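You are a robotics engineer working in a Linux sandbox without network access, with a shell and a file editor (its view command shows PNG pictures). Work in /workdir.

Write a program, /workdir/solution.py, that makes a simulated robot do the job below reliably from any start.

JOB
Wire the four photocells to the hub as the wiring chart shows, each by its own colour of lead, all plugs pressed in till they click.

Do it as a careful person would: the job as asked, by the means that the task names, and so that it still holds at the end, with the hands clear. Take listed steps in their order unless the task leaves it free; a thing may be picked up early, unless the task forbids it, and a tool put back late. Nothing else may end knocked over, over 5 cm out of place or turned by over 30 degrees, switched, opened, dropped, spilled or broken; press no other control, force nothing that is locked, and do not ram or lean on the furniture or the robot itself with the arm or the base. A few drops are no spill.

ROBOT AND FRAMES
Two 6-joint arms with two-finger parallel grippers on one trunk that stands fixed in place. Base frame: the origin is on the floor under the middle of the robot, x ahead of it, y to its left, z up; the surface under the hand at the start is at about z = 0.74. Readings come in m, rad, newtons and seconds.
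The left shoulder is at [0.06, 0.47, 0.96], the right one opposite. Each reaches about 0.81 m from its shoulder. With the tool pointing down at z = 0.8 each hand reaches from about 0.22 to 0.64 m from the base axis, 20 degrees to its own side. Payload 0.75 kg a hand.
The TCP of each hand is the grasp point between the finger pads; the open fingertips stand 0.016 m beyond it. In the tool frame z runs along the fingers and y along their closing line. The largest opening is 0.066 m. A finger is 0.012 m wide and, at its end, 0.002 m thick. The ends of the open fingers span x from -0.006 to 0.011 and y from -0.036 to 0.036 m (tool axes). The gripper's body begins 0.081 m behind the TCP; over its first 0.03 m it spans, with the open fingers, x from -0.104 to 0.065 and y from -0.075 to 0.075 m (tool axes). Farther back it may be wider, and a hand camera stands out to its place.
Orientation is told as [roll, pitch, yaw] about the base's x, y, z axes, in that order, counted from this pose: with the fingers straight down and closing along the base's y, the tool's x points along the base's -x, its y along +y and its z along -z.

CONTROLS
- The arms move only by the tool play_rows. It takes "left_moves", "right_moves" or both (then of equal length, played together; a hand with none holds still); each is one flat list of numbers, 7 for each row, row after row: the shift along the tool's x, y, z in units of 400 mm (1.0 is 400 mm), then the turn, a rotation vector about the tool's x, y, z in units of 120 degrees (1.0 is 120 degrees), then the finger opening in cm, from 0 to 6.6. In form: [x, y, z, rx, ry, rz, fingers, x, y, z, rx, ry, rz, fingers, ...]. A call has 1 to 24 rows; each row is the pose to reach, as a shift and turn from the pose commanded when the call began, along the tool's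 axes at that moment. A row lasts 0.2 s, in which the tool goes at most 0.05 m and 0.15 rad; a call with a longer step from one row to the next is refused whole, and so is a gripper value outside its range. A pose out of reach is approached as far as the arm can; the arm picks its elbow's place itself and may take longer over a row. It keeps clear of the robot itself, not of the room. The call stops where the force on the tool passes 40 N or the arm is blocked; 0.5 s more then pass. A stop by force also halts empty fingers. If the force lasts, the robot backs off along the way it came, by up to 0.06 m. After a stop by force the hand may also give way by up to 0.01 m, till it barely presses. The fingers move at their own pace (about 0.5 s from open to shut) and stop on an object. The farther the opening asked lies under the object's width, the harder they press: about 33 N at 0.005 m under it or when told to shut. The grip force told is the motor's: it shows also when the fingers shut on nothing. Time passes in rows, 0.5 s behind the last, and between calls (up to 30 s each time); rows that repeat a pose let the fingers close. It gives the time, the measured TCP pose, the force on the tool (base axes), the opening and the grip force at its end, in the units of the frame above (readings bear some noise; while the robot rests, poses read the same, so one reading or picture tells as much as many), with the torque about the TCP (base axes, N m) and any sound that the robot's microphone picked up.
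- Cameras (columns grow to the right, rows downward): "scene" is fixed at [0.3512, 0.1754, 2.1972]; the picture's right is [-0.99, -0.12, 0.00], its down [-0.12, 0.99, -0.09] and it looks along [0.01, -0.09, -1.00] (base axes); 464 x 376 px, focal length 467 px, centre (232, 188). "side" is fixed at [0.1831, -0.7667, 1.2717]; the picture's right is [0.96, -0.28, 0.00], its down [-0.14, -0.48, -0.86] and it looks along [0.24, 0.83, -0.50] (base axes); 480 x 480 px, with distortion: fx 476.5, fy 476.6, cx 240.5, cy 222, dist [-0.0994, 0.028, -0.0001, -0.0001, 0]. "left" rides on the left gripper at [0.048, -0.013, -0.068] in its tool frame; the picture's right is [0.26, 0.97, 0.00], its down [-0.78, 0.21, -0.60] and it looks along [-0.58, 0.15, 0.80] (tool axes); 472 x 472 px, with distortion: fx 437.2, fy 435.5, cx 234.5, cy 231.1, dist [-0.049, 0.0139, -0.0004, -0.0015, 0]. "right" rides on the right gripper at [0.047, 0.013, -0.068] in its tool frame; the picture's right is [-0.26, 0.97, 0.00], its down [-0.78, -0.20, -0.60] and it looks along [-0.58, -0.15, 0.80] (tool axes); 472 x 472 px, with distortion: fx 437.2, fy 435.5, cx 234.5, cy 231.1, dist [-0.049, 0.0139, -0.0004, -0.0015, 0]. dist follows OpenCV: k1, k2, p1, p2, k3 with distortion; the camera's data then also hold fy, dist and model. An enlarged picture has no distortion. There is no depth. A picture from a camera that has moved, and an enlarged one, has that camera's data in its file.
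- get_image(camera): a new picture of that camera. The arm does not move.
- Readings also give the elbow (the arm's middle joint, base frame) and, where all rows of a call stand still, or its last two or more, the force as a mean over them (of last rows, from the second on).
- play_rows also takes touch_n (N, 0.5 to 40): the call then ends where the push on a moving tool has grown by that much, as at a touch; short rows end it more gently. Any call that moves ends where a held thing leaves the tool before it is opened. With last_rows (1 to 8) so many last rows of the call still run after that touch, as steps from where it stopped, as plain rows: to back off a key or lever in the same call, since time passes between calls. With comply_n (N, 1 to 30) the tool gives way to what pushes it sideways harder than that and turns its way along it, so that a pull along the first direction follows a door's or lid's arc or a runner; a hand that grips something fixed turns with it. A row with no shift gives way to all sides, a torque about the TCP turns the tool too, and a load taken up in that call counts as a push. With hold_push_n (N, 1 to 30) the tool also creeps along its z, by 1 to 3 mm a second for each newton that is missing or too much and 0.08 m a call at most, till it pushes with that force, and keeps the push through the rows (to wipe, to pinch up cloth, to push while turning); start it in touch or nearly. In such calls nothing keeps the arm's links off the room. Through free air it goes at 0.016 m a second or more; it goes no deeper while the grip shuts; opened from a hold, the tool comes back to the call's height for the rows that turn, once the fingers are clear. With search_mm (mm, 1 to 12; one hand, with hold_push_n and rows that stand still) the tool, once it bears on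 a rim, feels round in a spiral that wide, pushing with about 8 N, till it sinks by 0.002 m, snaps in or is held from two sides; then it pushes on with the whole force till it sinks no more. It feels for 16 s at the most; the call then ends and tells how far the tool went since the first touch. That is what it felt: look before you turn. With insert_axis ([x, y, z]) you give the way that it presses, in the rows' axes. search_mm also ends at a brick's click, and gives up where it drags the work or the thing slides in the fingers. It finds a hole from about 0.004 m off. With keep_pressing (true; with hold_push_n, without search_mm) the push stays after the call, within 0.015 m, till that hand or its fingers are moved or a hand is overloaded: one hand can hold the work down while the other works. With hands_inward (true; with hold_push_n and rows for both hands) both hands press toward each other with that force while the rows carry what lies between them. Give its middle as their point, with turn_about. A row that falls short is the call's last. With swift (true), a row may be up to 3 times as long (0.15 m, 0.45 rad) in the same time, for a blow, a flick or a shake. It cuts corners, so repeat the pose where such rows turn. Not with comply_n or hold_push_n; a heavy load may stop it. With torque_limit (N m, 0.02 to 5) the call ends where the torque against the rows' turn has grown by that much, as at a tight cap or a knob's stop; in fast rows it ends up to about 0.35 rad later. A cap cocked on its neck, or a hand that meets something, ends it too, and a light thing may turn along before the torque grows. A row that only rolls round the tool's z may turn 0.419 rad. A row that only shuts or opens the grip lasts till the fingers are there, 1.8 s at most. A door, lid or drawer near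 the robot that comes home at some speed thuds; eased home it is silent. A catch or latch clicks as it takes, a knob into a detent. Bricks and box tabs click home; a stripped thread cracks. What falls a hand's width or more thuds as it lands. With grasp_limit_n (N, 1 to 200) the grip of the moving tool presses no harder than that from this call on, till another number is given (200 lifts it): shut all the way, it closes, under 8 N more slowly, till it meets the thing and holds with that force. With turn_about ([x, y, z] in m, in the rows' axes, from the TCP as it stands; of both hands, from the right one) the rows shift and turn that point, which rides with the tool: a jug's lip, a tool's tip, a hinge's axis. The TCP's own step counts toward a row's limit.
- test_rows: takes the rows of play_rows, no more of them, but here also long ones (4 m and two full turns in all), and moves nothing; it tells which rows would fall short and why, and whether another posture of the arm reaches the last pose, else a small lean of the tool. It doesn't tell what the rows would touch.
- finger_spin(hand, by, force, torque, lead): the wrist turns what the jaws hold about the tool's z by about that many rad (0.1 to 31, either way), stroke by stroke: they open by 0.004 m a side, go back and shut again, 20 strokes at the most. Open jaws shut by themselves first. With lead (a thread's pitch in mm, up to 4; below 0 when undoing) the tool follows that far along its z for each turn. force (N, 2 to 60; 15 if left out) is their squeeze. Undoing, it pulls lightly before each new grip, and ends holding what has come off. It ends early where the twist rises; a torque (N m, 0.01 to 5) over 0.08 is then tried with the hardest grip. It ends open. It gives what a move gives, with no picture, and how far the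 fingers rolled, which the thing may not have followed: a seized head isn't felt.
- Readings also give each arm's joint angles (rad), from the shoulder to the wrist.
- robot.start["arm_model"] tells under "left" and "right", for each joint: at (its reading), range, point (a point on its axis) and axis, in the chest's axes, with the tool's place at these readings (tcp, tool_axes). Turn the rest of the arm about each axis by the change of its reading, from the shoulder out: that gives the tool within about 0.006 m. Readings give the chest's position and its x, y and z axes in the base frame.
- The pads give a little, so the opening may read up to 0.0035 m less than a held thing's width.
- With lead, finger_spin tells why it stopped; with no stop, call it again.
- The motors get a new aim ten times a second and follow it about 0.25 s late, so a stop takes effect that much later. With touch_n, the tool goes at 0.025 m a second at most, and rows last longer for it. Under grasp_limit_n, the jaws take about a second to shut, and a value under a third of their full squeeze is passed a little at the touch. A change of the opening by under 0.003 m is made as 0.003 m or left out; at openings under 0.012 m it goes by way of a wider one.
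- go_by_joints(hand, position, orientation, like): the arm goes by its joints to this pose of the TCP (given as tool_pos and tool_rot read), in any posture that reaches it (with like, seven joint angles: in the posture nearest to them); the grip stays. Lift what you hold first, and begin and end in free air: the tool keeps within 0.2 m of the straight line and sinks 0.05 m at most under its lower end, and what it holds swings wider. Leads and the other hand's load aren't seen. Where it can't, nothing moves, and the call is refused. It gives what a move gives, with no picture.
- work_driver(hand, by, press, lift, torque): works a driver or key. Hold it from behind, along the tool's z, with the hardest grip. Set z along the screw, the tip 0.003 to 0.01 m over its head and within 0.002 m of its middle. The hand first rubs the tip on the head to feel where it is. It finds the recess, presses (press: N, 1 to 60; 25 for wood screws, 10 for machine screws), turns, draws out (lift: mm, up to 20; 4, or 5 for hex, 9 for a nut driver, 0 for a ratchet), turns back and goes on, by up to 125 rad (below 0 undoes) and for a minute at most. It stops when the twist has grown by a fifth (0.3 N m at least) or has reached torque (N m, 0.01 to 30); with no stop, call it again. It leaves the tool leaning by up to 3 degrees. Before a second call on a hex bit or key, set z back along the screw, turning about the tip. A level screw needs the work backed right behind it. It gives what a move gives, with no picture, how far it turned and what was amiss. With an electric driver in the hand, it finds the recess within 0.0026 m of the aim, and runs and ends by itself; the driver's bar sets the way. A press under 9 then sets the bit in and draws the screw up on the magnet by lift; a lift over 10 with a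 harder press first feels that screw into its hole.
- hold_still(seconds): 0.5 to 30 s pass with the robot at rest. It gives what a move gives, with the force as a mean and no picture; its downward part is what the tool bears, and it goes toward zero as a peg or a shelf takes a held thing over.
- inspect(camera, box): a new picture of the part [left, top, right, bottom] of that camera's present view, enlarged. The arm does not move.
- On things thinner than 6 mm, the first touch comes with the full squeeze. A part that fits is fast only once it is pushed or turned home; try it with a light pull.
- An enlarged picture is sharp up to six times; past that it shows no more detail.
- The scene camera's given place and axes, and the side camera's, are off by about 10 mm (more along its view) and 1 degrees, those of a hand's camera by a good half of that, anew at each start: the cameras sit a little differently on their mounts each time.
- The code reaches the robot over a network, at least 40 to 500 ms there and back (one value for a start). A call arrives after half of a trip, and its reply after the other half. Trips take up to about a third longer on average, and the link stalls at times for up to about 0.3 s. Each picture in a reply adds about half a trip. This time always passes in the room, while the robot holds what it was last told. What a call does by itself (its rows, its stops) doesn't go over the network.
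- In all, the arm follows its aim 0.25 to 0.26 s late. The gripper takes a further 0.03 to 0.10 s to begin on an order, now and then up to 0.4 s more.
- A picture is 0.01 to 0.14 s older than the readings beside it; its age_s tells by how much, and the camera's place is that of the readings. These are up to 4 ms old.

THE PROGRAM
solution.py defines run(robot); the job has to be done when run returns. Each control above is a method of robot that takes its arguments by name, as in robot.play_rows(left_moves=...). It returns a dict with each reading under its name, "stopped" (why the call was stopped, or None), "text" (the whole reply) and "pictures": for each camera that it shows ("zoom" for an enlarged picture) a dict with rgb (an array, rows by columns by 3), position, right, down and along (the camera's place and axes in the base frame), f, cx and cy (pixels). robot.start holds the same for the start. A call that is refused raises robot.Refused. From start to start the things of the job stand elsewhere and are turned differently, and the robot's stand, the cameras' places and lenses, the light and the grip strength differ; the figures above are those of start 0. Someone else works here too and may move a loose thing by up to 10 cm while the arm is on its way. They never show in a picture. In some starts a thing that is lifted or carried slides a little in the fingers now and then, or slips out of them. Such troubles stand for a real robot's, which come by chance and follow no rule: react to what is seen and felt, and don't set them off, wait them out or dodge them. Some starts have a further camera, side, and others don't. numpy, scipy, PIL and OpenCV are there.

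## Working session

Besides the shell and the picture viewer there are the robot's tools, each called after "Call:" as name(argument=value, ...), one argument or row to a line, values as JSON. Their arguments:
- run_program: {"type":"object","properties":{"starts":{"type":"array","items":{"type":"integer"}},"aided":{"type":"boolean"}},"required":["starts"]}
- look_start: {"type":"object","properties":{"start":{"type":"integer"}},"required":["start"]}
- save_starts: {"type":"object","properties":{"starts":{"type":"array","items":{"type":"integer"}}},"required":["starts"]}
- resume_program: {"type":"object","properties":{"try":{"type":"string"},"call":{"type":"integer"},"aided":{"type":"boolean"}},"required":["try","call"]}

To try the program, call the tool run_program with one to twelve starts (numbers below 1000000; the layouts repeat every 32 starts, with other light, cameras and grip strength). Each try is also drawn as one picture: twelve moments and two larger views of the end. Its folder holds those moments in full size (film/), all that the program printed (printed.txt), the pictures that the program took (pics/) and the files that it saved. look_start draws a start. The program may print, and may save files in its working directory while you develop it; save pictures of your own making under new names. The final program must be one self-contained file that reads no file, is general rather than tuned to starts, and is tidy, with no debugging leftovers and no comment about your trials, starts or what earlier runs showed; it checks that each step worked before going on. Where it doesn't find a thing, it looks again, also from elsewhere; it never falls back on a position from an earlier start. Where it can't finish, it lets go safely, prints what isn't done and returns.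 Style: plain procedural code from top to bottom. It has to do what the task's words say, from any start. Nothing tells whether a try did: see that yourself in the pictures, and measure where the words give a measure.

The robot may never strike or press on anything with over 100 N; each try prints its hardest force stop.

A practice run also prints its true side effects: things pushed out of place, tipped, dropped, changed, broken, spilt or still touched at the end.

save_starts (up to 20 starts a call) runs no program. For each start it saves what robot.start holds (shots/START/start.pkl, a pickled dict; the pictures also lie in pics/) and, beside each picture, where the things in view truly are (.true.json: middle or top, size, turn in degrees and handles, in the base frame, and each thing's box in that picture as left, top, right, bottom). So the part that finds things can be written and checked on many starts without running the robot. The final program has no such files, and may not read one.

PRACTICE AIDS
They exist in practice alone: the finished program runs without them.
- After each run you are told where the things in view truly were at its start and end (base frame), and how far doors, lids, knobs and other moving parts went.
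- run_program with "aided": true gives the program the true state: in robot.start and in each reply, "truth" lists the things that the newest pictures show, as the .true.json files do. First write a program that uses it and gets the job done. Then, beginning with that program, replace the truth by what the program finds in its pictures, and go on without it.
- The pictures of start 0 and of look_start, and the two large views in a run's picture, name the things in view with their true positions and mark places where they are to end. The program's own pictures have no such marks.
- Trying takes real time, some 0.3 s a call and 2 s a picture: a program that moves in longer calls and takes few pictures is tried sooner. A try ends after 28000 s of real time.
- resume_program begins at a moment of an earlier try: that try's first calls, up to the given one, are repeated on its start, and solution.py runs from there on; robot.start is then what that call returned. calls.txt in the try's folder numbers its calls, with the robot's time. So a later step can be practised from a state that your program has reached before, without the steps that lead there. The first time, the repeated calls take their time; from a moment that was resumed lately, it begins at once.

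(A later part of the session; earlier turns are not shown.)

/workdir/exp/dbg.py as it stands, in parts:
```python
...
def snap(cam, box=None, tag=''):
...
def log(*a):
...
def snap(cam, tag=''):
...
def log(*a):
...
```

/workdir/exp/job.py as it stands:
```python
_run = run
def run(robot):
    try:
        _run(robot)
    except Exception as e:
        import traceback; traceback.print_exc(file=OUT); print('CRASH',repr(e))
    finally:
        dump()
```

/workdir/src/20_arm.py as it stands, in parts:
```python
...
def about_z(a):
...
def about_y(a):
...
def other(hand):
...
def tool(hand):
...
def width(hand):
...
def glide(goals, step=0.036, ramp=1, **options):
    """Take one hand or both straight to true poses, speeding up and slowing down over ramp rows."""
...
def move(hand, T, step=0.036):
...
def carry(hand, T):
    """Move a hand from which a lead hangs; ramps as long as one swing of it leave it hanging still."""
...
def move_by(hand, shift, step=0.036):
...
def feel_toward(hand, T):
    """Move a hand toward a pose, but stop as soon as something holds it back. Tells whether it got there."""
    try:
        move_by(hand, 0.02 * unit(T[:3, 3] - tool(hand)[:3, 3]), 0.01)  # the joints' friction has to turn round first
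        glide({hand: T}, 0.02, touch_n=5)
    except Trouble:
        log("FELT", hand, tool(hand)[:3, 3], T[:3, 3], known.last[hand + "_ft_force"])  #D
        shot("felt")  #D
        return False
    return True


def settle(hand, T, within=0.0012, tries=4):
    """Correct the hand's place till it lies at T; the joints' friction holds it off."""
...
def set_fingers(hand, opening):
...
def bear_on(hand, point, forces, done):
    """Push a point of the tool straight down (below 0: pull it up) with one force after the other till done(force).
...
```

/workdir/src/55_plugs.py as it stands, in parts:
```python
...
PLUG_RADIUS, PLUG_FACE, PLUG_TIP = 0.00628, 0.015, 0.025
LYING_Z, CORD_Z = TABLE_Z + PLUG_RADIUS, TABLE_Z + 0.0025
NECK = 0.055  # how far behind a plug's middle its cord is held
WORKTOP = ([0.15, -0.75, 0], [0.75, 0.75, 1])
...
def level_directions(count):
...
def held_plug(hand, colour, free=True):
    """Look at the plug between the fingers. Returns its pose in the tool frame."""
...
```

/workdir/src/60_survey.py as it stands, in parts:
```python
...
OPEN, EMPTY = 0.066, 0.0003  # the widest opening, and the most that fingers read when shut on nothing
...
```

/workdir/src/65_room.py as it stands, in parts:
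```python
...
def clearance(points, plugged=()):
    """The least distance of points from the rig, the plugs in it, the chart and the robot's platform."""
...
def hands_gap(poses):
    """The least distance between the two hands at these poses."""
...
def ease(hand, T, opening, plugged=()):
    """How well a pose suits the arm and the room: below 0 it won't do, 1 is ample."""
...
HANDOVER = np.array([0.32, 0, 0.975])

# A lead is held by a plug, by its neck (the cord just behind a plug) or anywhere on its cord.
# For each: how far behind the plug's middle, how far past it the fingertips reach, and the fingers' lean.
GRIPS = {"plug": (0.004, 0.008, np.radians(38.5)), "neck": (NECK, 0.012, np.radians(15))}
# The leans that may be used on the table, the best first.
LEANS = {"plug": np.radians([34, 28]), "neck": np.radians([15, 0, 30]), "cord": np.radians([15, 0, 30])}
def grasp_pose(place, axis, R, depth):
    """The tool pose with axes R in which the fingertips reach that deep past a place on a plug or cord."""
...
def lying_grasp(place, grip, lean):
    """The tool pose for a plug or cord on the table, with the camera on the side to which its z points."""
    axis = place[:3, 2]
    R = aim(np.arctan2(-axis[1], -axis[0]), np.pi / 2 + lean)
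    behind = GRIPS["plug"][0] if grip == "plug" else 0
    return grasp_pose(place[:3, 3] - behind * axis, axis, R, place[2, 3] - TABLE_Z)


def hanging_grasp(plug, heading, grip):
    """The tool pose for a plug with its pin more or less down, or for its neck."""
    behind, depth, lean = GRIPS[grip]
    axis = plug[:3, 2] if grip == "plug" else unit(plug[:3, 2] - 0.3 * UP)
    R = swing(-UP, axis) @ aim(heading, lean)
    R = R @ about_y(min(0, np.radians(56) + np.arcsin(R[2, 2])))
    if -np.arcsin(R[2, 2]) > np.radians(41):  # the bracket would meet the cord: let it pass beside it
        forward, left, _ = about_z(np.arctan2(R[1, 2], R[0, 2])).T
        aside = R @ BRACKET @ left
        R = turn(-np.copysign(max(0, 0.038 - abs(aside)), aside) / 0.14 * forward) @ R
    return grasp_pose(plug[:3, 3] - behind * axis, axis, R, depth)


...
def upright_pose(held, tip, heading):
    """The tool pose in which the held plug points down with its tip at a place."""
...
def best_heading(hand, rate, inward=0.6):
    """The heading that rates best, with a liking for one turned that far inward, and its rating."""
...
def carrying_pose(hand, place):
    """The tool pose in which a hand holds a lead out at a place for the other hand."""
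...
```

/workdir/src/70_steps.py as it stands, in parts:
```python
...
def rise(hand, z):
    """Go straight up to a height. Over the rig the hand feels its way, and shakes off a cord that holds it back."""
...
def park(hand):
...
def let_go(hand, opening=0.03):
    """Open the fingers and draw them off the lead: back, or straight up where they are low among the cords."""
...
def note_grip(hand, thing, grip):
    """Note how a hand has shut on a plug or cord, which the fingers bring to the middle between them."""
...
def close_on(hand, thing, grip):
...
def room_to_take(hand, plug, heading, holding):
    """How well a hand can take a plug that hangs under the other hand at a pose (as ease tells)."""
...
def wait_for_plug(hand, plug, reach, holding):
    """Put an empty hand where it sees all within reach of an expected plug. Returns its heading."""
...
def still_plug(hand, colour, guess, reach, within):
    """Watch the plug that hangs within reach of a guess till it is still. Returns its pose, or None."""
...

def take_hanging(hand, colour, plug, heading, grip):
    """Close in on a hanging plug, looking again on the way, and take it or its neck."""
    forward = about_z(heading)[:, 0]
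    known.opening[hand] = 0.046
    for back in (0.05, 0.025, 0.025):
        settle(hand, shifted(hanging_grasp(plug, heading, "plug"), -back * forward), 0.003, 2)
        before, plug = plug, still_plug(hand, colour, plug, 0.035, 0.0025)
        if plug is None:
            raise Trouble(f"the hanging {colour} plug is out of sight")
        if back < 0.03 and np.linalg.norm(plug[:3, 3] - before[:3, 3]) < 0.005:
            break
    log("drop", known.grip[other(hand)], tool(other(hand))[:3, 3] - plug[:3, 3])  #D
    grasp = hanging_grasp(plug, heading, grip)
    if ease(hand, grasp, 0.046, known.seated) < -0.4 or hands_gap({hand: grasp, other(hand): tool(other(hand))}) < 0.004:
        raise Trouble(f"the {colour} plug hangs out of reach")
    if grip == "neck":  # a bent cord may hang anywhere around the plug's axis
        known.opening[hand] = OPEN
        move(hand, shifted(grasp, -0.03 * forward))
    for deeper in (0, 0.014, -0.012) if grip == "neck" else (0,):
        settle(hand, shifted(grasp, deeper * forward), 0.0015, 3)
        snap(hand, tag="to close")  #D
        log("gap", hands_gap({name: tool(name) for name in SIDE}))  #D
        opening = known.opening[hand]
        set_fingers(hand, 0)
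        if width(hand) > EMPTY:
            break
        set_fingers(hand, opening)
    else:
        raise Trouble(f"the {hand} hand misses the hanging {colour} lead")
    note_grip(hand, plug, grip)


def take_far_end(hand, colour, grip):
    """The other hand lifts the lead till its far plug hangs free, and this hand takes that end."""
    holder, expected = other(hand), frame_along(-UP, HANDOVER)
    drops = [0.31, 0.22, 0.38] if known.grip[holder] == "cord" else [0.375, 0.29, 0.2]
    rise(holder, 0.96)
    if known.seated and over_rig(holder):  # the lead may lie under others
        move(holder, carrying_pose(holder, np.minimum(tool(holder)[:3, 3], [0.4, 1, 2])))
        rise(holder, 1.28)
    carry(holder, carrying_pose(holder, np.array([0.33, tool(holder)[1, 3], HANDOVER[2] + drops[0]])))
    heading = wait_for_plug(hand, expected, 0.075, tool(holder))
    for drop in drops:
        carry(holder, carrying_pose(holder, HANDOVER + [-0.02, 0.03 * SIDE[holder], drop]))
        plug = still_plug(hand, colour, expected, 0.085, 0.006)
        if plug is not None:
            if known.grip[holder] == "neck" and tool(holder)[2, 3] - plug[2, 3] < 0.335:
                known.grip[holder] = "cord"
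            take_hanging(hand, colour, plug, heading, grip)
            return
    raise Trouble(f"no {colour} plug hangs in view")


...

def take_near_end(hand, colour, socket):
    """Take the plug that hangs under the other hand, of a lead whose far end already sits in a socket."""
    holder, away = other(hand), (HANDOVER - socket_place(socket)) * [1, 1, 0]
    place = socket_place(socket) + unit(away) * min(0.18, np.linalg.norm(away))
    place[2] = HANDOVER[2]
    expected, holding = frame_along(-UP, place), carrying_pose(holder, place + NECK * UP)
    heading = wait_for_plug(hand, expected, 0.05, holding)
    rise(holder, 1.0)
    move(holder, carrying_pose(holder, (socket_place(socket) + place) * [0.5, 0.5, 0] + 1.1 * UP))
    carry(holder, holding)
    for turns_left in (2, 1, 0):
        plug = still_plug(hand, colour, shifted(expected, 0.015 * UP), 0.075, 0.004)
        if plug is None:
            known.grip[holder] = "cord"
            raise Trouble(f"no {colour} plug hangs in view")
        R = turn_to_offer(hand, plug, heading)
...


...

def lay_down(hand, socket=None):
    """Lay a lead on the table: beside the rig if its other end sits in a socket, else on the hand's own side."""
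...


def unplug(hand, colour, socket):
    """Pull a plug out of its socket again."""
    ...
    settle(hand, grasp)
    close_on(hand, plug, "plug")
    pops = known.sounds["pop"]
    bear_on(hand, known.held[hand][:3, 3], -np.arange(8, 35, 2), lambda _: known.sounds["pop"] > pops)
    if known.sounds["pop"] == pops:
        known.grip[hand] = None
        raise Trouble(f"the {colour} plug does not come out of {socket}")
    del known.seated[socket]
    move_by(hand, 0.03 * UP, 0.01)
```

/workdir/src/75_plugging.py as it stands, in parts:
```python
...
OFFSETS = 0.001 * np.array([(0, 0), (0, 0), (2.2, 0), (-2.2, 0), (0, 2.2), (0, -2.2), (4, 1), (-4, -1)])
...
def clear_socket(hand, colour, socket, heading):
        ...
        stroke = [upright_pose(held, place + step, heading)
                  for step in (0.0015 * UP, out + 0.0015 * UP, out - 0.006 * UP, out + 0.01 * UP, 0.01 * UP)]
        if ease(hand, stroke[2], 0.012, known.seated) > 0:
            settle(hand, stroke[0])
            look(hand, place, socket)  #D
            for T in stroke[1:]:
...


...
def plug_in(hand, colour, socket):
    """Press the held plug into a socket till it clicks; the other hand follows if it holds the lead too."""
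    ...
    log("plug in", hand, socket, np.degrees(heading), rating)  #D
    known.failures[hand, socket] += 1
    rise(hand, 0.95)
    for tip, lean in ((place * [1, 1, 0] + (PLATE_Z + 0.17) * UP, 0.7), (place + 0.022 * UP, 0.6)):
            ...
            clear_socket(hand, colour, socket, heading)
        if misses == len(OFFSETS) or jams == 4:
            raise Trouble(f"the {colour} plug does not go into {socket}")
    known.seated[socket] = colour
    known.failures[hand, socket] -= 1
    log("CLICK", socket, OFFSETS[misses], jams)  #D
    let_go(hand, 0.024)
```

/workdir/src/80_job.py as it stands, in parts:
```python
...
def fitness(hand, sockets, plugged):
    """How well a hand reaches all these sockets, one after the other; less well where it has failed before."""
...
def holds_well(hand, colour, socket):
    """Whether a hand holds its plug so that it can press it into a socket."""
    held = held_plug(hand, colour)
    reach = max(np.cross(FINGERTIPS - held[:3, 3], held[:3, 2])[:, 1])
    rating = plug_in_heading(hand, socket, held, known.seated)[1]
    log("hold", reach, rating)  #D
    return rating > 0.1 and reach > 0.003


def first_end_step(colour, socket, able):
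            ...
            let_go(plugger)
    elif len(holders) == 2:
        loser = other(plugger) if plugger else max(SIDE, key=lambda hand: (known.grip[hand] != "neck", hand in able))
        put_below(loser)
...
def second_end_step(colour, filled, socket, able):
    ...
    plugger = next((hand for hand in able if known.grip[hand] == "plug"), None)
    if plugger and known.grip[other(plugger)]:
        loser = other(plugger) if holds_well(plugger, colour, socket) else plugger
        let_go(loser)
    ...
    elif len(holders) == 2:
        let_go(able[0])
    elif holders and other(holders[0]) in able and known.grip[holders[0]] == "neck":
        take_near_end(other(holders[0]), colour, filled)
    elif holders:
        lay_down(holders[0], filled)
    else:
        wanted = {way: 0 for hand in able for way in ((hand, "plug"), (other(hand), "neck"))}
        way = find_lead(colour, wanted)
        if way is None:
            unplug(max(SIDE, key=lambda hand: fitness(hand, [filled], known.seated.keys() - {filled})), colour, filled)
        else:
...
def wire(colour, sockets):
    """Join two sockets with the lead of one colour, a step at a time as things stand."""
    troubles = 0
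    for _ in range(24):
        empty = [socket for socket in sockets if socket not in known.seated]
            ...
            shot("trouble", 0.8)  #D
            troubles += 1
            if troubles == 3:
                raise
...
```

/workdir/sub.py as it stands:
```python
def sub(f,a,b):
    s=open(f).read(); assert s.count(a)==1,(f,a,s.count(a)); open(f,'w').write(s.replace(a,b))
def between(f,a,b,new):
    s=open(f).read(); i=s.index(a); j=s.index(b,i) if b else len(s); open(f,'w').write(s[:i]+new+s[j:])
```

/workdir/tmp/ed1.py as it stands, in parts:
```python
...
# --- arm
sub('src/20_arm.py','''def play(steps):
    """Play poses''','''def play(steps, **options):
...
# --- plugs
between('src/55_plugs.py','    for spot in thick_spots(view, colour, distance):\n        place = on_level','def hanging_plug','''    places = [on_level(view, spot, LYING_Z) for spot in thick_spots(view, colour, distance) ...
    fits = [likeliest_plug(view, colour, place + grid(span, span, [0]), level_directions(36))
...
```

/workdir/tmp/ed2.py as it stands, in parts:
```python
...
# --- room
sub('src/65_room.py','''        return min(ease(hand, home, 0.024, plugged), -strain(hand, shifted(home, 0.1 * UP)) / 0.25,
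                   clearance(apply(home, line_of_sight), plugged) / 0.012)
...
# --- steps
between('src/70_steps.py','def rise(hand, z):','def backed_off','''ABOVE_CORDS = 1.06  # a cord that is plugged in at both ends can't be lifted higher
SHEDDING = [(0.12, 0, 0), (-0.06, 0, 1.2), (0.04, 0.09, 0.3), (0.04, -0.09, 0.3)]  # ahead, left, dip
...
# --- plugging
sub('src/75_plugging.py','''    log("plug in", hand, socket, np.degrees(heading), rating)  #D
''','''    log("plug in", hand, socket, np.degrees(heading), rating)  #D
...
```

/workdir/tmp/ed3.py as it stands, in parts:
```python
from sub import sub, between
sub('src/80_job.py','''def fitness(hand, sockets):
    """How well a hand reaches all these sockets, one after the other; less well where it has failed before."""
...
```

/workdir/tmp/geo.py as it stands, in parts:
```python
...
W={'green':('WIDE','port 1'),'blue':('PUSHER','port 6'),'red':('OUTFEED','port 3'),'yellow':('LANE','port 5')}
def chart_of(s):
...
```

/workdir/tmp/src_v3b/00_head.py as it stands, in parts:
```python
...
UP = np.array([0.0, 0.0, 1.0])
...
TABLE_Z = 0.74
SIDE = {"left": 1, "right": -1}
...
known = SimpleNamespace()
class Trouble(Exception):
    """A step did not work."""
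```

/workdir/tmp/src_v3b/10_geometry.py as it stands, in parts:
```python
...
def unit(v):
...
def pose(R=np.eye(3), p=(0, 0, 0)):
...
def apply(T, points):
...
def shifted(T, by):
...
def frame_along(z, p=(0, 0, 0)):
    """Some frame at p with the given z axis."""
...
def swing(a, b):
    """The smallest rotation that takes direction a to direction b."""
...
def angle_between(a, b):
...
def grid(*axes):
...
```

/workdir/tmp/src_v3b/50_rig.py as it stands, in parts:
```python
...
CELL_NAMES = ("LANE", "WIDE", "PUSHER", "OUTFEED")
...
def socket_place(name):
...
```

View /workdir/tmp/a.png

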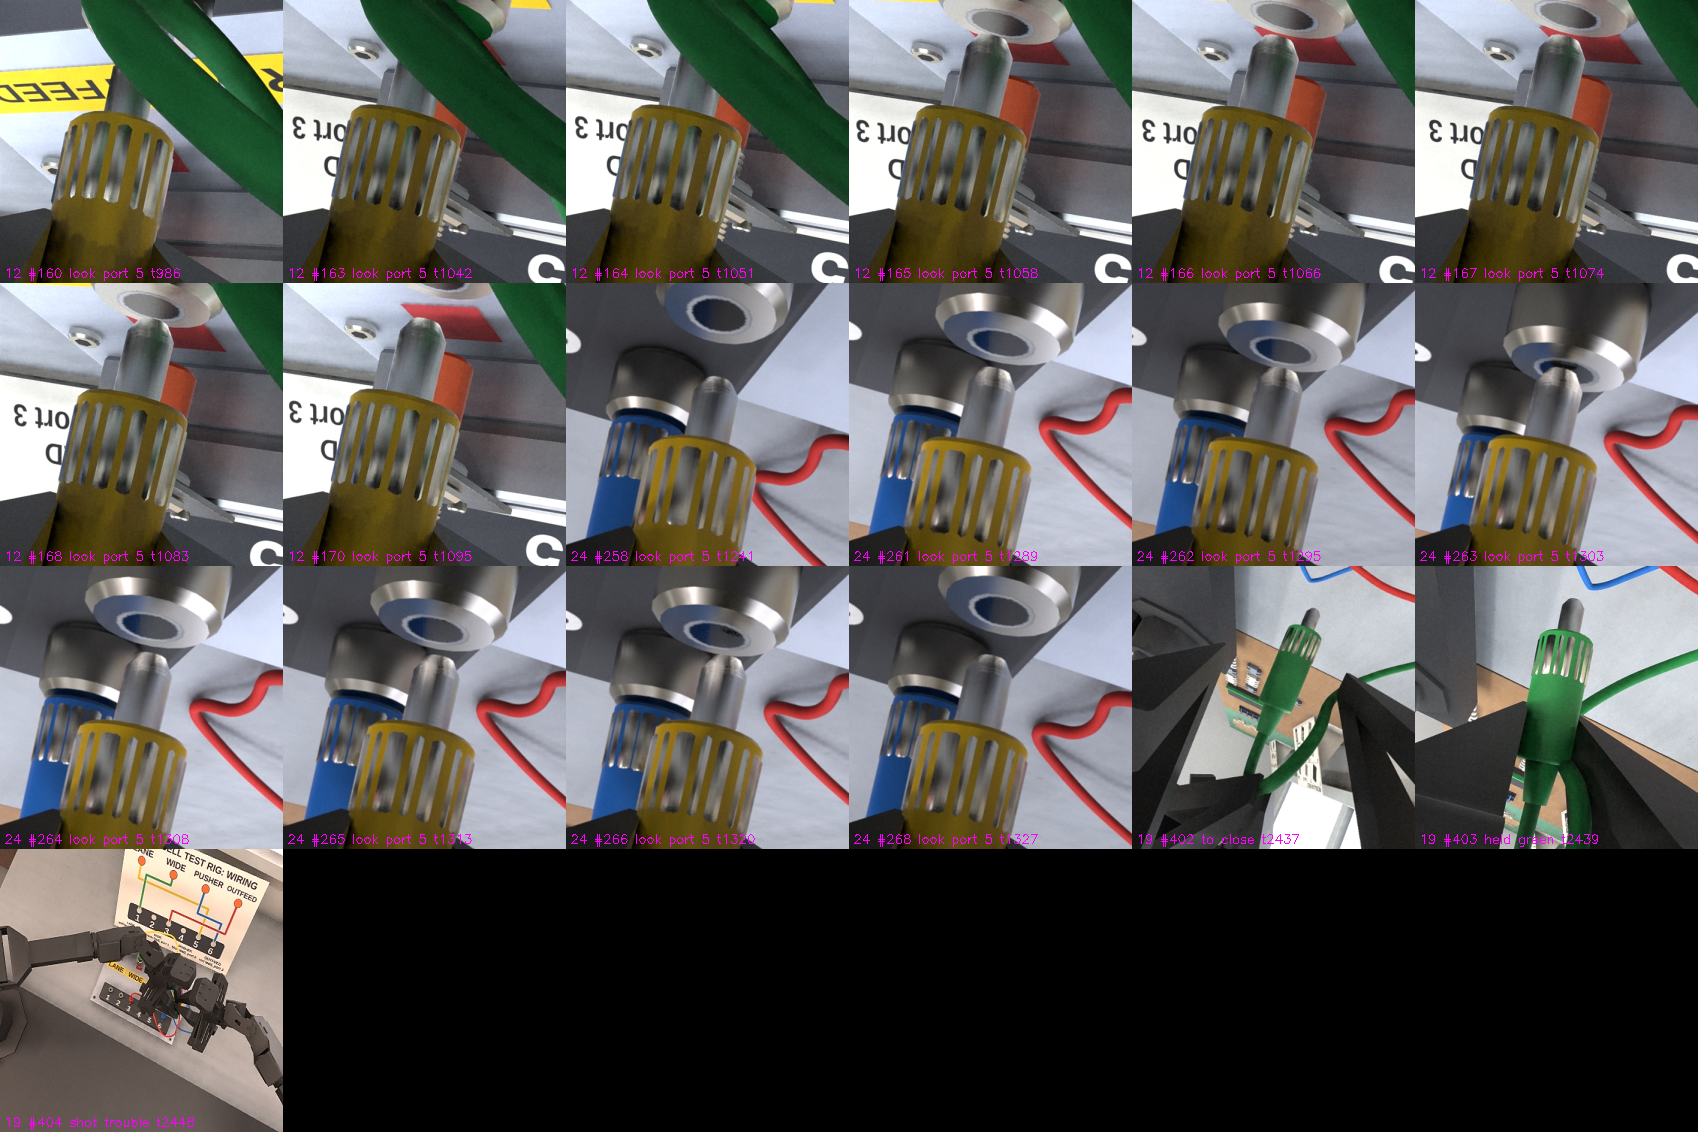

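```bash
cd /workdir && rm -rf tmp/src_v3c && cp -r src tmp/src_v3c && cat > tmp/ed4.py <<'E'
from sub import sub, between
# 1 feel
sub('src/20_arm.py','''        move_by(hand, 0.02 * unit(T[:3, 3] - tool(hand)[:3, 3]), 0.01)  # the joints' friction has to turn round first
        glide({hand: T}, 0.02, touch_n=5)
''','''        glide({hand: T}, 0.02, touch_n=20)  # the joints' friction alone can read as 15 N
''')
# 2 necks
sub('src/55_plugs.py','NECK = 0.055','NECK = 0.065')
between('src/65_room.py','# A lead is held by a plug','# The leans that','''# A lead is held by a plug, by its neck (the cord just behind a plug) or anywhere on its cord.
# For each: how far behind the place's middle, how far past it the fingertips reach, and the fingers' lean.
GRIPS = {"plug": (0.004, 0.008, np.radians(38.5)), "neck": (0, 0.012, np.radians(15)), "cord": (0, 0.012, np.radians(15))}
''')
sub('src/65_room.py','''    behind = GRIPS["plug"][0] if grip == "plug" else 0
    return grasp_pose(place[:3, 3] - behind * axis, axis, R, place[2, 3] - TABLE_Z)
''','''    return grasp_pose(place[:3, 3] - GRIPS[grip][0] * axis, axis, R, place[2, 3] - TABLE_Z)
''')
between('src/65_room.py','def hanging_grasp','    R = swing(-UP','''def neck_over(plug):
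    """Where the cord runs upright over a hanging plug; a kink, from which a plug hangs askew, is to lie below."""
    askew = np.clip((angle_between(plug[:3, 2], -UP) - 0.2) / 0.4, 0, 1)
    return frame_along(-UP, plug[:3, 3] + (NECK + 0.03 * askew) * UP - 0.02 * plug[:3, 2] * [1, 1, 0])


def hanging_grasp(place, heading, grip):
    """The tool pose for a plug or a neck whose z points more or less down."""
    behind, depth, lean = GRIPS[grip]
    axis = place[:3, 2]
''')
sub('src/65_room.py','return grasp_pose(plug[:3, 3] - behind * axis, axis, R, depth)','return grasp_pose(place[:3, 3] - behind * axis, axis, R, depth)')
between('src/70_steps.py','def take_hanging','def take_far_end','''def take_hanging(hand, colour, plug, heading, grip):
    """Close in on a hanging plug, looking again on the way, and take it or its neck."""
    holding = tool(other(hand))
    if grip == "plug" and room_to_take(hand, plug, heading, holding) < 0.2:
        heading = wait_for_plug(hand, plug, 0.04, holding)
        log("new heading", np.degrees(heading), room_to_take(hand, plug, heading, holding))  #D
    forward = about_z(heading)[:, 0]
    known.opening[hand] = 0.046
    for back in (0.05, 0.025, 0.025):
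        facing = plug if grip == "plug" else frame_along(-UP, plug[:3, 3])
        settle(hand, shifted(hanging_grasp(facing, heading, "plug"), -back * forward), 0.003, 2)
        before, plug = plug, still_plug(hand, colour, plug, 0.035, 0.0025)
        if plug is None:
            raise Trouble(f"the hanging {colour} plug is out of sight")
        if back < 0.03 and np.linalg.norm(plug[:3, 3] - before[:3, 3]) < 0.005:
            break
    log("drop", known.grip[other(hand)], tool(other(hand))[:3, 3] - plug[:3, 3])  #D
    grasp = hanging_grasp(plug if grip == "plug" else neck_over(plug), heading, grip)
    if ease(hand, grasp, 0.046, known.seated) < -0.4 or hands_gap({hand: grasp, other(hand): holding}) < 0.012:
        raise Trouble(f"the {colour} plug hangs out of reach")
    if grip == "neck":  # a bent cord may run well to one side
        known.opening[hand] = OPEN
        move(hand, shifted(grasp, -0.03 * forward))
    for deeper in (0, 0.014, -0.012) if grip == "neck" else (0,):
        settle(hand, shifted(grasp, deeper * forward), 0.0015, 3)
        snap(hand, tag="to close")  #D
        log("gap", hands_gap({name: tool(name) for name in SIDE}))  #D
        opening = known.opening[hand]
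        set_fingers(hand, 0)
        if width(hand) > EMPTY:
            break
        set_fingers(hand, opening)
    else:
        raise Trouble(f"the {hand} hand misses the hanging {colour} lead")
    note_grip(hand, plug, grip)


''')
sub('src/70_steps.py','''            if known.grip[holder] == "neck" and tool(holder)[2, 3] - plug[2, 3] < 0.335:''','''            if known.grip[holder] == "neck" and tool(holder)[2, 3] - plug[2, 3] < 0.29:''')
sub('src/70_steps.py','''    drops = [0.31, 0.22, 0.38] if known.grip[holder] == "cord" else [0.375, 0.29, 0.2]
''','''    drops = [0.31, 0.22, 0.38] if known.grip[holder] == "cord" else [0.365, 0.29, 0.2]
''')
between('src/70_steps.py','def take_near_end','    heading = wait_for_plug(hand, expected, 0.05','''def take_near_end(hand, colour, socket):
    """Take the plug that hangs under the other hand, of a lead whose far end already sits in a socket.

    The cord is held out toward the robot, so that it leads away from both hands; after a trouble, more to one side.
    """
    holder, toward = other(hand), [0.2, 0.1 * SIDE[hand] * min(2, known.troubles), 0]
    place = socket_place(socket) * [1, 1, 0] + 0.18 * unit((toward - socket_place(socket)) * [1, 1, 0]) + HANDOVER[2] * UP
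    neck = max(NECK, np.linalg.norm(known.held[holder][:3, 3]) - 0.015)
    expected, holding = frame_along(-UP, place), carrying_pose(holder, place + neck * UP)
''')
between('src/70_steps.py','def lay_down','def unplug','''def place_to_lay(hand, socket, pickers):
    """Where to lay the plug of a lead whose other end sits in a socket, so that one of the pickers can take it."""
    def rate(plug):
        laying = ease(hand, laying_pose(hand, plug), 0.03, known.seated)
        picking = max(ease(picker, lying_grasp(plug, "plug", LEANS["plug"][0]), 0.028, known.seated) for picker in pickers)
        away = plug[:3, 3] - socket_place(socket)
        return 3 * min(0.3, laying) + min(0.6, picking) + 0.1 * plug[:3, 2] @ unit(away) - np.linalg.norm(away)

    span = np.arange(-0.24, 0.25, 0.04)
    spots = socket_place(socket) * [1, 1, 0] + grid(span, span, [LYING_Z])
    return max((frame_along(direction, spot) for spot in spots for direction in level_directions(8)
                if clearance(spot[None]) > 0.035 and np.linalg.norm(spot - socket_place(socket)) < 0.29), key=rate)


def laying_pose(hand, plug):
    """The tool pose in which the end that a hand holds is just above a lying plug's pose."""
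    grip = known.grip[hand]
    place = plug if grip == "plug" else shifted(plug, -NECK * plug[:3, 2])
    return shifted(lying_grasp(place, grip, LEANS[grip][0]), 0.012 * UP)


def lay_down(hand, socket=None, pickers=SIDE):
    """Lay a lead on the table: beside the rig if its other end sits in a socket, else on the hand's own side."""
    rise(hand, 0.98)
    if socket is None:
        plug = frame_along([-1, 0, 0], [0.28, 0.36 * SIDE[hand], LYING_Z])
        carry(hand, carrying_pose(hand, np.array([0.5, 0.36 * SIDE[hand], TABLE_Z + 0.42])))
    else:
        plug = place_to_lay(hand, socket, pickers)
        move(hand, shifted(laying_pose(hand, plug), 0.2 * UP), 0.02)
    log("lay", plug[:3, 3], plug[:3, 2])  #D
    for shift in (0.04 * plug[:3, 2] + 0.07 * UP, 0):  # the plug is drawn along, so that it comes to lie straight
        move(hand, shifted(laying_pose(hand, plug), shift), 0.02)
    known.grip[hand] = None
    set_fingers(hand, 0.03)
    park(hand)


''')
sub('src/70_steps.py','''    close_on(hand, plug, "plug")
    pops = known.sounds["pop"]
    bear_on(hand, known.held[hand][:3, 3], -np.arange(8, 35, 2), lambda _: known.sounds["pop"] > pops)
    if known.sounds["pop"] == pops:
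        known.grip[hand] = None
        raise Trouble(f"the {colour} plug does not come out of {socket}")
    del known.seated[socket]
''','''    close_on(hand, plug, "plug")
    known.grip[hand], pops = None, known.sounds["pop"]
    bear_on(hand, known.held[hand][:3, 3], -np.arange(8, 35, 2), lambda _: known.sounds["pop"] > pops)
    if known.sounds["pop"] == pops:
        raise Trouble(f"the {colour} plug does not come out of {socket}")
    known.grip[hand] = "plug"
    del known.seated[socket]
''')
# plugging
sub('src/75_plugging.py','for step in (0.0015 * UP, out + 0.0015 * UP,','for step in (0.0027 * UP, out + 0.0027 * UP,')
sub('src/75_plugging.py','''            settle(hand, stroke[0])
''','''            settle(hand, stroke[0], 0.0008)
''')
sub('src/75_plugging.py','''    held = held_plug(hand, colour)
    tip = apply(held, PLUG_TIP * UP)
''','''    held = held_plug(hand, colour)
    if ease(hand, upright_pose(held, place - 0.01 * UP, heading), 0.012, known.seated) < -0.3:
        raise Trouble(f"the {colour} plug has turned in the fingers")
    tip = apply(held, PLUG_TIP * UP)
''')
sub('src/75_plugging.py','''    known.failures[hand, socket] += 1
''','')
sub('src/75_plugging.py','''        if misses == len(OFFSETS) or jams == 4:
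''','''        if misses == len(OFFSETS) or jams == 4:
            known.failures[hand, socket] += 1
''')
sub('src/75_plugging.py','''    known.failures[hand, socket] -= 1
''','')
# job
between('src/80_job.py','    if plugger and known.grip[other(plugger)]:\n        loser','    elif len(holders) == 2:\n        let_go(able[0])','''    if plugger and holds_well(plugger, colour, socket):
        if known.grip[other(plugger)]:
            let_go(other(plugger))
            park(other(plugger))
        plug_in(plugger, colour, socket)
''')
sub('src/80_job.py','''        let_go(able[0])
    elif holders and other(holders[0]) in able and known.grip[holders[0]] == "neck":''','''        let_go(next((hand for hand in able if known.grip[hand] != "neck"), able[0]))
    elif holders and other(holders[0]) in able and known.grip[holders[0]] == "neck" and known.troubles < 2:''')
sub('src/80_job.py','''        lay_down(holders[0], filled)
    else:
        wanted = {way: 0 for hand in able for way in ((hand, "plug"), (other(hand), "neck"))}
''','''        lay_down(holders[0], filled, able)
    else:
        wanted = {(hand, "plug"): 0.5 for hand in able} | {(other(hand), "neck"): 0 for hand in able}
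''')
sub('src/80_job.py','''    troubles = 0
''','''    known.troubles = 0
''')
sub('src/80_job.py','''            troubles += 1
            if troubles == 3:''','''            known.troubles += 1
            if known.troubles == 4:''')
sub('src/80_job.py','''key=lambda hand: fitness(hand, [filled], known.seated.keys() - {filled})), colour, filled)''','''key=lambda hand: fitness(hand, [filled], known.seated.keys() - {filled})), colour, filled)''')
sub('src/70_steps.py','min(2, known.troubles)','known.troubles')
E
PYTHONPATH=. python tmp/ed4.py && cat > tmp/geo3.py <<'E'
exec(open('tmp/geo.py').read().split('seen=set()')[0])
# near-end places and tilted plugs
known.opening={'left':OPEN,'right':OPEN}; known.seated={}
for s in (4,19,12,15,7,17,10,16):
    known.rig=pose(p=rigs[s]); known.chart=chart_of(s); out=f'{s} {rigs[s][:2].round(2)} '
    for sock in CELL_NAMES:
        out+='|'
        for hand in SIDE:
            holder=other(hand); known.opening={hand:OPEN,holder:0}
            for tr in (0,1):
                toward=[0.2,0.1*SIDE[hand]*tr,0]
                place = socket_place(sock) * [1, 1, 0] + 0.18 * unit((toward - socket_place(sock)) * [1, 1, 0]) + HANDOVER[2] * UP
                H=carrying_pose(holder,place+NECK*UP); P=frame_along(-UP,place)
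                h,r=best_heading(hand,lambda h: room_to_take(hand,P,h,H))
                W_=shifted(hanging_grasp(P,h,'plug'),0.02*UP-0.11*about_z(h)[:,0])
                out+=f' {np.degrees(h):.0f}:{min(r,ease(holder,H,0),ease(hand,W_,OPEN)):.1f}'
    print(out)
known.rig=pose(p=rigs[0]); known.chart=chart_of(0); known.opening={'left':OPEN,'right':0}
for H,tag in ((carrying_pose('right',HANDOVER+[-0.02,-0.03,0.365]),'far'),(carrying_pose('right',HANDOVER+0.08*UP),'near')):
  for tilt in (30,45,60):
    out=f'{tag} {tilt}: '
    for a in range(0,360,45):
        P=frame_along(about_z(np.radians(a))@about_y(-np.radians(tilt))@-UP,HANDOVER)
        h,r=best_heading('left',lambda h: room_to_take('left',P,h,H)); out+=f' {np.degrees(h):.0f}:{r:.1f}'
    print(out)
E
python tmp/geo3.py
```

```text
4 [ 0.3  -0.02] | -35:0.9 -35:1.0 40:0.9 35:0.9| -40:1.0 -35:1.0 40:1.0 35:1.0| -40:1.0 -35:0.9 35:0.9 35:1.0| -40:0.9 -35:0.8 35:0.9 35:1.0
19 [0.3  0.08] | -35:0.8 -35:1.0 40:0.8 95:1.0| -35:0.9 -35:1.0 40:0.9 35:0.8| -40:1.0 -35:1.0 40:1.0 35:0.9| -40:1.0 -35:1.0 40:1.0 35:1.0
12 [ 0.35 -0.07] | -35:0.8 -30:0.8 35:0.8 30:0.8| -35:0.8 -30:0.8 35:0.8 30:0.8| -95:1.0 -35:0.8 30:0.8 30:0.9| -95:1.0 -90:1.0 30:0.8 30:0.9
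15 [0.35 0.13] | -85:1.0 -80:1.0 90:1.0 90:1.0| -30:0.8 -30:0.9 95:1.0 90:1.0| -35:0.8 -30:0.9 95:1.0 90:1.0| -35:0.8 -30:0.8 35:0.8 30:0.8
7 [ 0.4  -0.07] | -90:1.0 -85:1.0 90:1.0 90:1.0| -90:1.0 -90:1.0 90:1.0 85:1.0| -90:1.0 -90:1.0 90:1.0 85:1.0| -90:1.0 -85:1.0 85:1.0 80:1.0
17 [0.4  0.13] | -80:1.0 -80:1.0 85:1.0 85:1.0| -85:1.0 -85:1.0 90:1.0 90:1.0| -90:1.0 -85:1.0 90:1.0 90:1.0| -90:1.0 -90:1.0 90:1.0 90:1.0
10 [ 0.45 -0.07] | -85:1.0 -85:1.0 85:1.0 85:1.0| -85:1.0 -85:1.0 85:1.0 85:1.0| -85:1.0 -85:1.0 85:1.0 80:1.0| -85:1.0 -80:1.0 80:1.0 75:1.0
16 [0.45 0.08] | -80:1.0 -75:1.0 85:1.0 80:1.0| -85:1.0 -80:1.0 85:1.0 85:1.0| -85:1.0 -85:1.0 85:1.0 85:1.0| -85:1.0 -85:1.0 85:1.0 85:1.0
far 30:  -35:1.0 -35:1.0 -35:1.0 -35:1.0 -35:1.0 -10:1.0 -10:1.0 -10:1.0
far 45:  -35:1.0 -35:1.0 -35:1.0 -35:1.0 -35:1.0 -60:1.0 30:1.0 20:0.1
far 60:  -35:1.0 -35:1.0 -65:1.0 -40:1.0 -35:1.0 -50:1.0 -25:0.7 -90:0.3
near 30:  -35:1.0 -40:0.6 -70:0.4 -50:0.3 -110:0.9 -75:1.0 -80:1.0 -10:1.0
near 45:  -35:1.0 -25:0.7 -75:0.5 -50:0.3 -110:0.8 -65:1.0 -70:0.4 20:0.1
near 60:  -35:1.0 -20:1.0 -60:0.1 -45:0.1 -110:0.8 -70:1.0 -25:0.7 -90:0.3
```

```bash
cd /workdir && sed -i 's/\[0.28, 0.36 \* SIDE\[hand\], LYING_Z\]/[0.3, 0.4 * SIDE[hand], LYING_Z]/; s/np.array(\[0.5, 0.36 \* SIDE\[hand\], TABLE_Z + 0.42\])/np.array([0.47, 0.4 * SIDE[hand], TABLE_Z + 0.42])/' src/70_steps.py && cat > tmp/geo4.py <<'E'
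exec(open('tmp/geo.py').read().split('seen=set()')[0])
known.opening={'left':OPEN,'right':OPEN}
for s in (19,12,17,10):
    known.rig=pose(p=rigs[s]); known.chart=chart_of(s); print(s,rigs[s][:2].round(2))
    for c,socks in W.items():
        known.seated={socks[0]:c}; out=f'   {c} '
        for hand,grip,pk in (('left','neck',['right']),('right','neck',['left']),('left','plug',['left']),('right','neck',['right'])):
            known.grip={hand:grip}; t=time.time(); P=place_to_lay(hand,socks[0],pk)
            out+=f"| {hand[0]}>{pk[0][0]} {(P[:2,3]-rigs[s][:2]).round(2)} {np.degrees(np.arctan2(P[1,2],P[0,2])):.0f} {ease(hand,laying_pose(hand,P),.03):.1f} {ease(hand,shifted(laying_pose(hand,P),.2*UP),.03):.1f} {ease(pk[0],lying_grasp(P,'plug',LEANS['plug'][0]),.028):.1f} "
        print(out,round(time.time()-t,1))
for hand in SIDE:
  for grip in GRIPS:
    known.grip={hand:grip}; P=frame_along([-1,0,0],[0.3,0.4*SIDE[hand],LYING_Z]); print(hand,grip,[round(ease(hand,shifted(laying_pose(hand,P),s),.03),2) for s in (0.04*P[:3,2]+.07*UP,0)],ease(hand,carrying_pose(hand,np.array([0.47,0.4*SIDE[hand],1.16])),0))
E
python tmp/geo4.py
```

```text
19 [0.3  0.08]
   green | l>r [0.03 0.24] 135 0.6 1.0 -0.7 | r>l [ 0.03 -0.2 ] 180 0.9 1.0 -0.7 | l>l [-0.01  0.2 ] 180 1.0 1.0 1.0 | r>r [-0.01 -0.2 ] 180 1.0 1.0 0.9  0.2
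   blue | l>r [ 0.03 -0.24] -90 0.3 -0.7 -0.2 | r>l [ 0.07 -0.24] -45 1.0 1.0 -0.1 | l>l [0.03 0.2 ] 45 0.7 1.0 0.7 | r>r [-0.01 -0.2 ] 180 0.7 1.0 0.9  0.3
   red | l>r [ 0.07 -0.23] -45 0.2 -0.7 -0.2 | r>l [-0.01 -0.27] -90 1.0 1.0 -0.1 | l>l [ 0.03 -0.19] -45 0.6 0.7 0.2 | r>r [ 0.15 -0.27] -45 1.0 1.0 1.0  0.5
   yellow | l>r [0.15 0.27] 90 1.0 1.0 -0.7 | r>l [-0.01  0.19] 180 -0.7 -0.7 0.8 | l>l [-0.01  0.19] 180 1.0 1.0 0.8 | r>r [0.07 0.19] 135 -0.7 -0.7 -0.7  0.2
12 [ 0.35 -0.07]
   green | l>r [-0.13  0.04] 180 0.3 -0.7 0.0 | r>l [-0.13  0.04] -135 0.3 -0.7 0.1 | l>l [-0.01  0.2 ] 180 0.7 0.5 0.6 | r>r [-0.01 -0.2 ] 180 1.0 1.0 1.0  0.4
   blue | l>r [-0.13  0.04] 180 0.4 -0.2 0.0 | r>l [-0.13  0.04] 180 0.7 1.0 0.0 | l>l [0.03 0.2 ] 45 1.0 1.0 0.7 | r>r [-0.01 -0.2 ] 180 0.7 1.0 1.0  0.5
   red | l>r [-0.13  0.01] -135 0.9 1.0 -0.4 | r>l [-0.13  0.01] -135 0.6 0.5 -0.4 | l>l [-0.09  0.05] 180 -0.0 -0.7 -0.1 | r>r [ 0.15 -0.27] -45 1.0 1.0 1.0  0.6
   yellow | l>r [-0.13  0.07] 180 0.7 0.9 0.0 | r>l [-0.13  0.07] 180 0.7 0.8 0.0 | l>l [-0.01  0.19] 180 0.7 0.5 0.6 | r>r [-0.13  0.07] 180 0.7 0.8 0.0  0.4
17 [0.4  0.13]
   green | l>r [-0.09 -0.  ] 90 0.9 0.9 0.6 | r>l [-0.09  0.04] 90 0.3 -0.7 0.9 | l>l [-0.01  0.2 ] 180 1.0 0.6 1.0 | r>r [-0.13 -0.08] 135 0.9 1.0 0.7  0.3
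   blue | l>r [-0.05 -0.2 ] -45 0.4 0.2 0.6 | r>l [-0.09  0.  ] 90 0.7 0.6 0.6 | l>l [-0.09  0.04] 90 1.0 0.6 0.9 | r>r [ 0.03 -0.24] -45 0.8 1.0 0.6  0.4
   red | l>r [-0.09 -0.27] -90 0.6 0.5 0.7 | r>l [-0.09  0.01] 90 0.6 0.5 0.7 | l>l [-0.09  0.01] 90 0.8 0.4 0.7 | r>r [ 0.15 -0.23] 0 0.9 1.0 0.7  0.6
   yellow | l>r [-0.09 -0.01] 90 0.8 0.8 0.6 | r>l [-0.09  0.03] 90 0.4 -0.2 0.8 | l>l [-0.01  0.19] 180 1.0 0.6 0.8 | r>r [-0.09 -0.01] 90 0.8 0.6 0.6  0.3
10 [ 0.45 -0.07]
   green | l>r [-0.13 -0.08] -90 0.4 0.0 0.8 | r>l [-0.13 -0.04] -90 0.7 0.7 0.6 | l>l [0.03 0.24] 45 0.8 1.0 0.8 | r>r [-0.09  0.12] 90 1.0 1.0 0.6  0.4
   blue | l>r [-0.13 -0.08] -90 0.5 0.3 0.7 | r>l [-0.13 -0.04] -90 0.6 0.6 0.6 | l>l [-0.09  0.  ] -90 0.7 1.0 0.7 | r>r [-0.05 -0.2 ] 180 1.0 1.0 0.8  0.5
   red | l>r [-0.13 -0.07] -90 0.6 0.5 0.7 | r>l [-0.13 -0.03] -90 0.6 0.5 0.6 | l>l [-0.09  0.01] -90 0.7 1.0 0.6 | r>r [ 0.15 -0.27] -45 1.0 1.0 0.8  0.6
   yellow | l>r [-0.09 -0.01] -45 0.4 0.2 0.7 | r>l [-0.13  0.23] 90 0.3 -0.7 0.8 | l>l [0.15 0.23] 0 0.8 1.0 0.7 | r>r [-0.09  0.15] 90 0.9 1.0 0.7  0.3
left plug [1, 1] 1
left neck [1, 1] 1
left cord [1, 1] 1
right plug [1, 1] 1
right neck [1, 1] 1
right cord [1, 1] 1
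```

```bash
cd /workdir && cat > tmp/ed5.py <<'E'
from sub import sub, between
sub('src/70_steps.py','''        laying = ease(hand, laying_pose(hand, plug), 0.03, known.seated)
''','''        laying = min(ease(hand, shifted(laying_pose(hand, plug), z * UP), 0.03, known.seated) for z in (0, 0.12))
''')
sub('src/70_steps.py','+ min(0.6, picking) +','+ np.clip(picking, 0, 0.6) +')
sub('src/70_steps.py','move(hand, shifted(laying_pose(hand, plug), 0.2 * UP), 0.02)','move(hand, shifted(laying_pose(hand, plug), 0.17 * UP), 0.02)')
sub('src/80_job.py','''        wanted = {(hand, "plug"): 0.5 for hand in able} | {(other(hand), "neck"): 0 for hand in able}
''','''        wanted = {(hand, "plug"): 0.5 for hand in able}
        wanted.update({(other(hand), "neck"): 0 for hand in able if known.troubles < 2})
''')
E
PYTHONPATH=. python tmp/ed5.py && ./build.sh exp/job.py
```

```text
1929 solution.py
```

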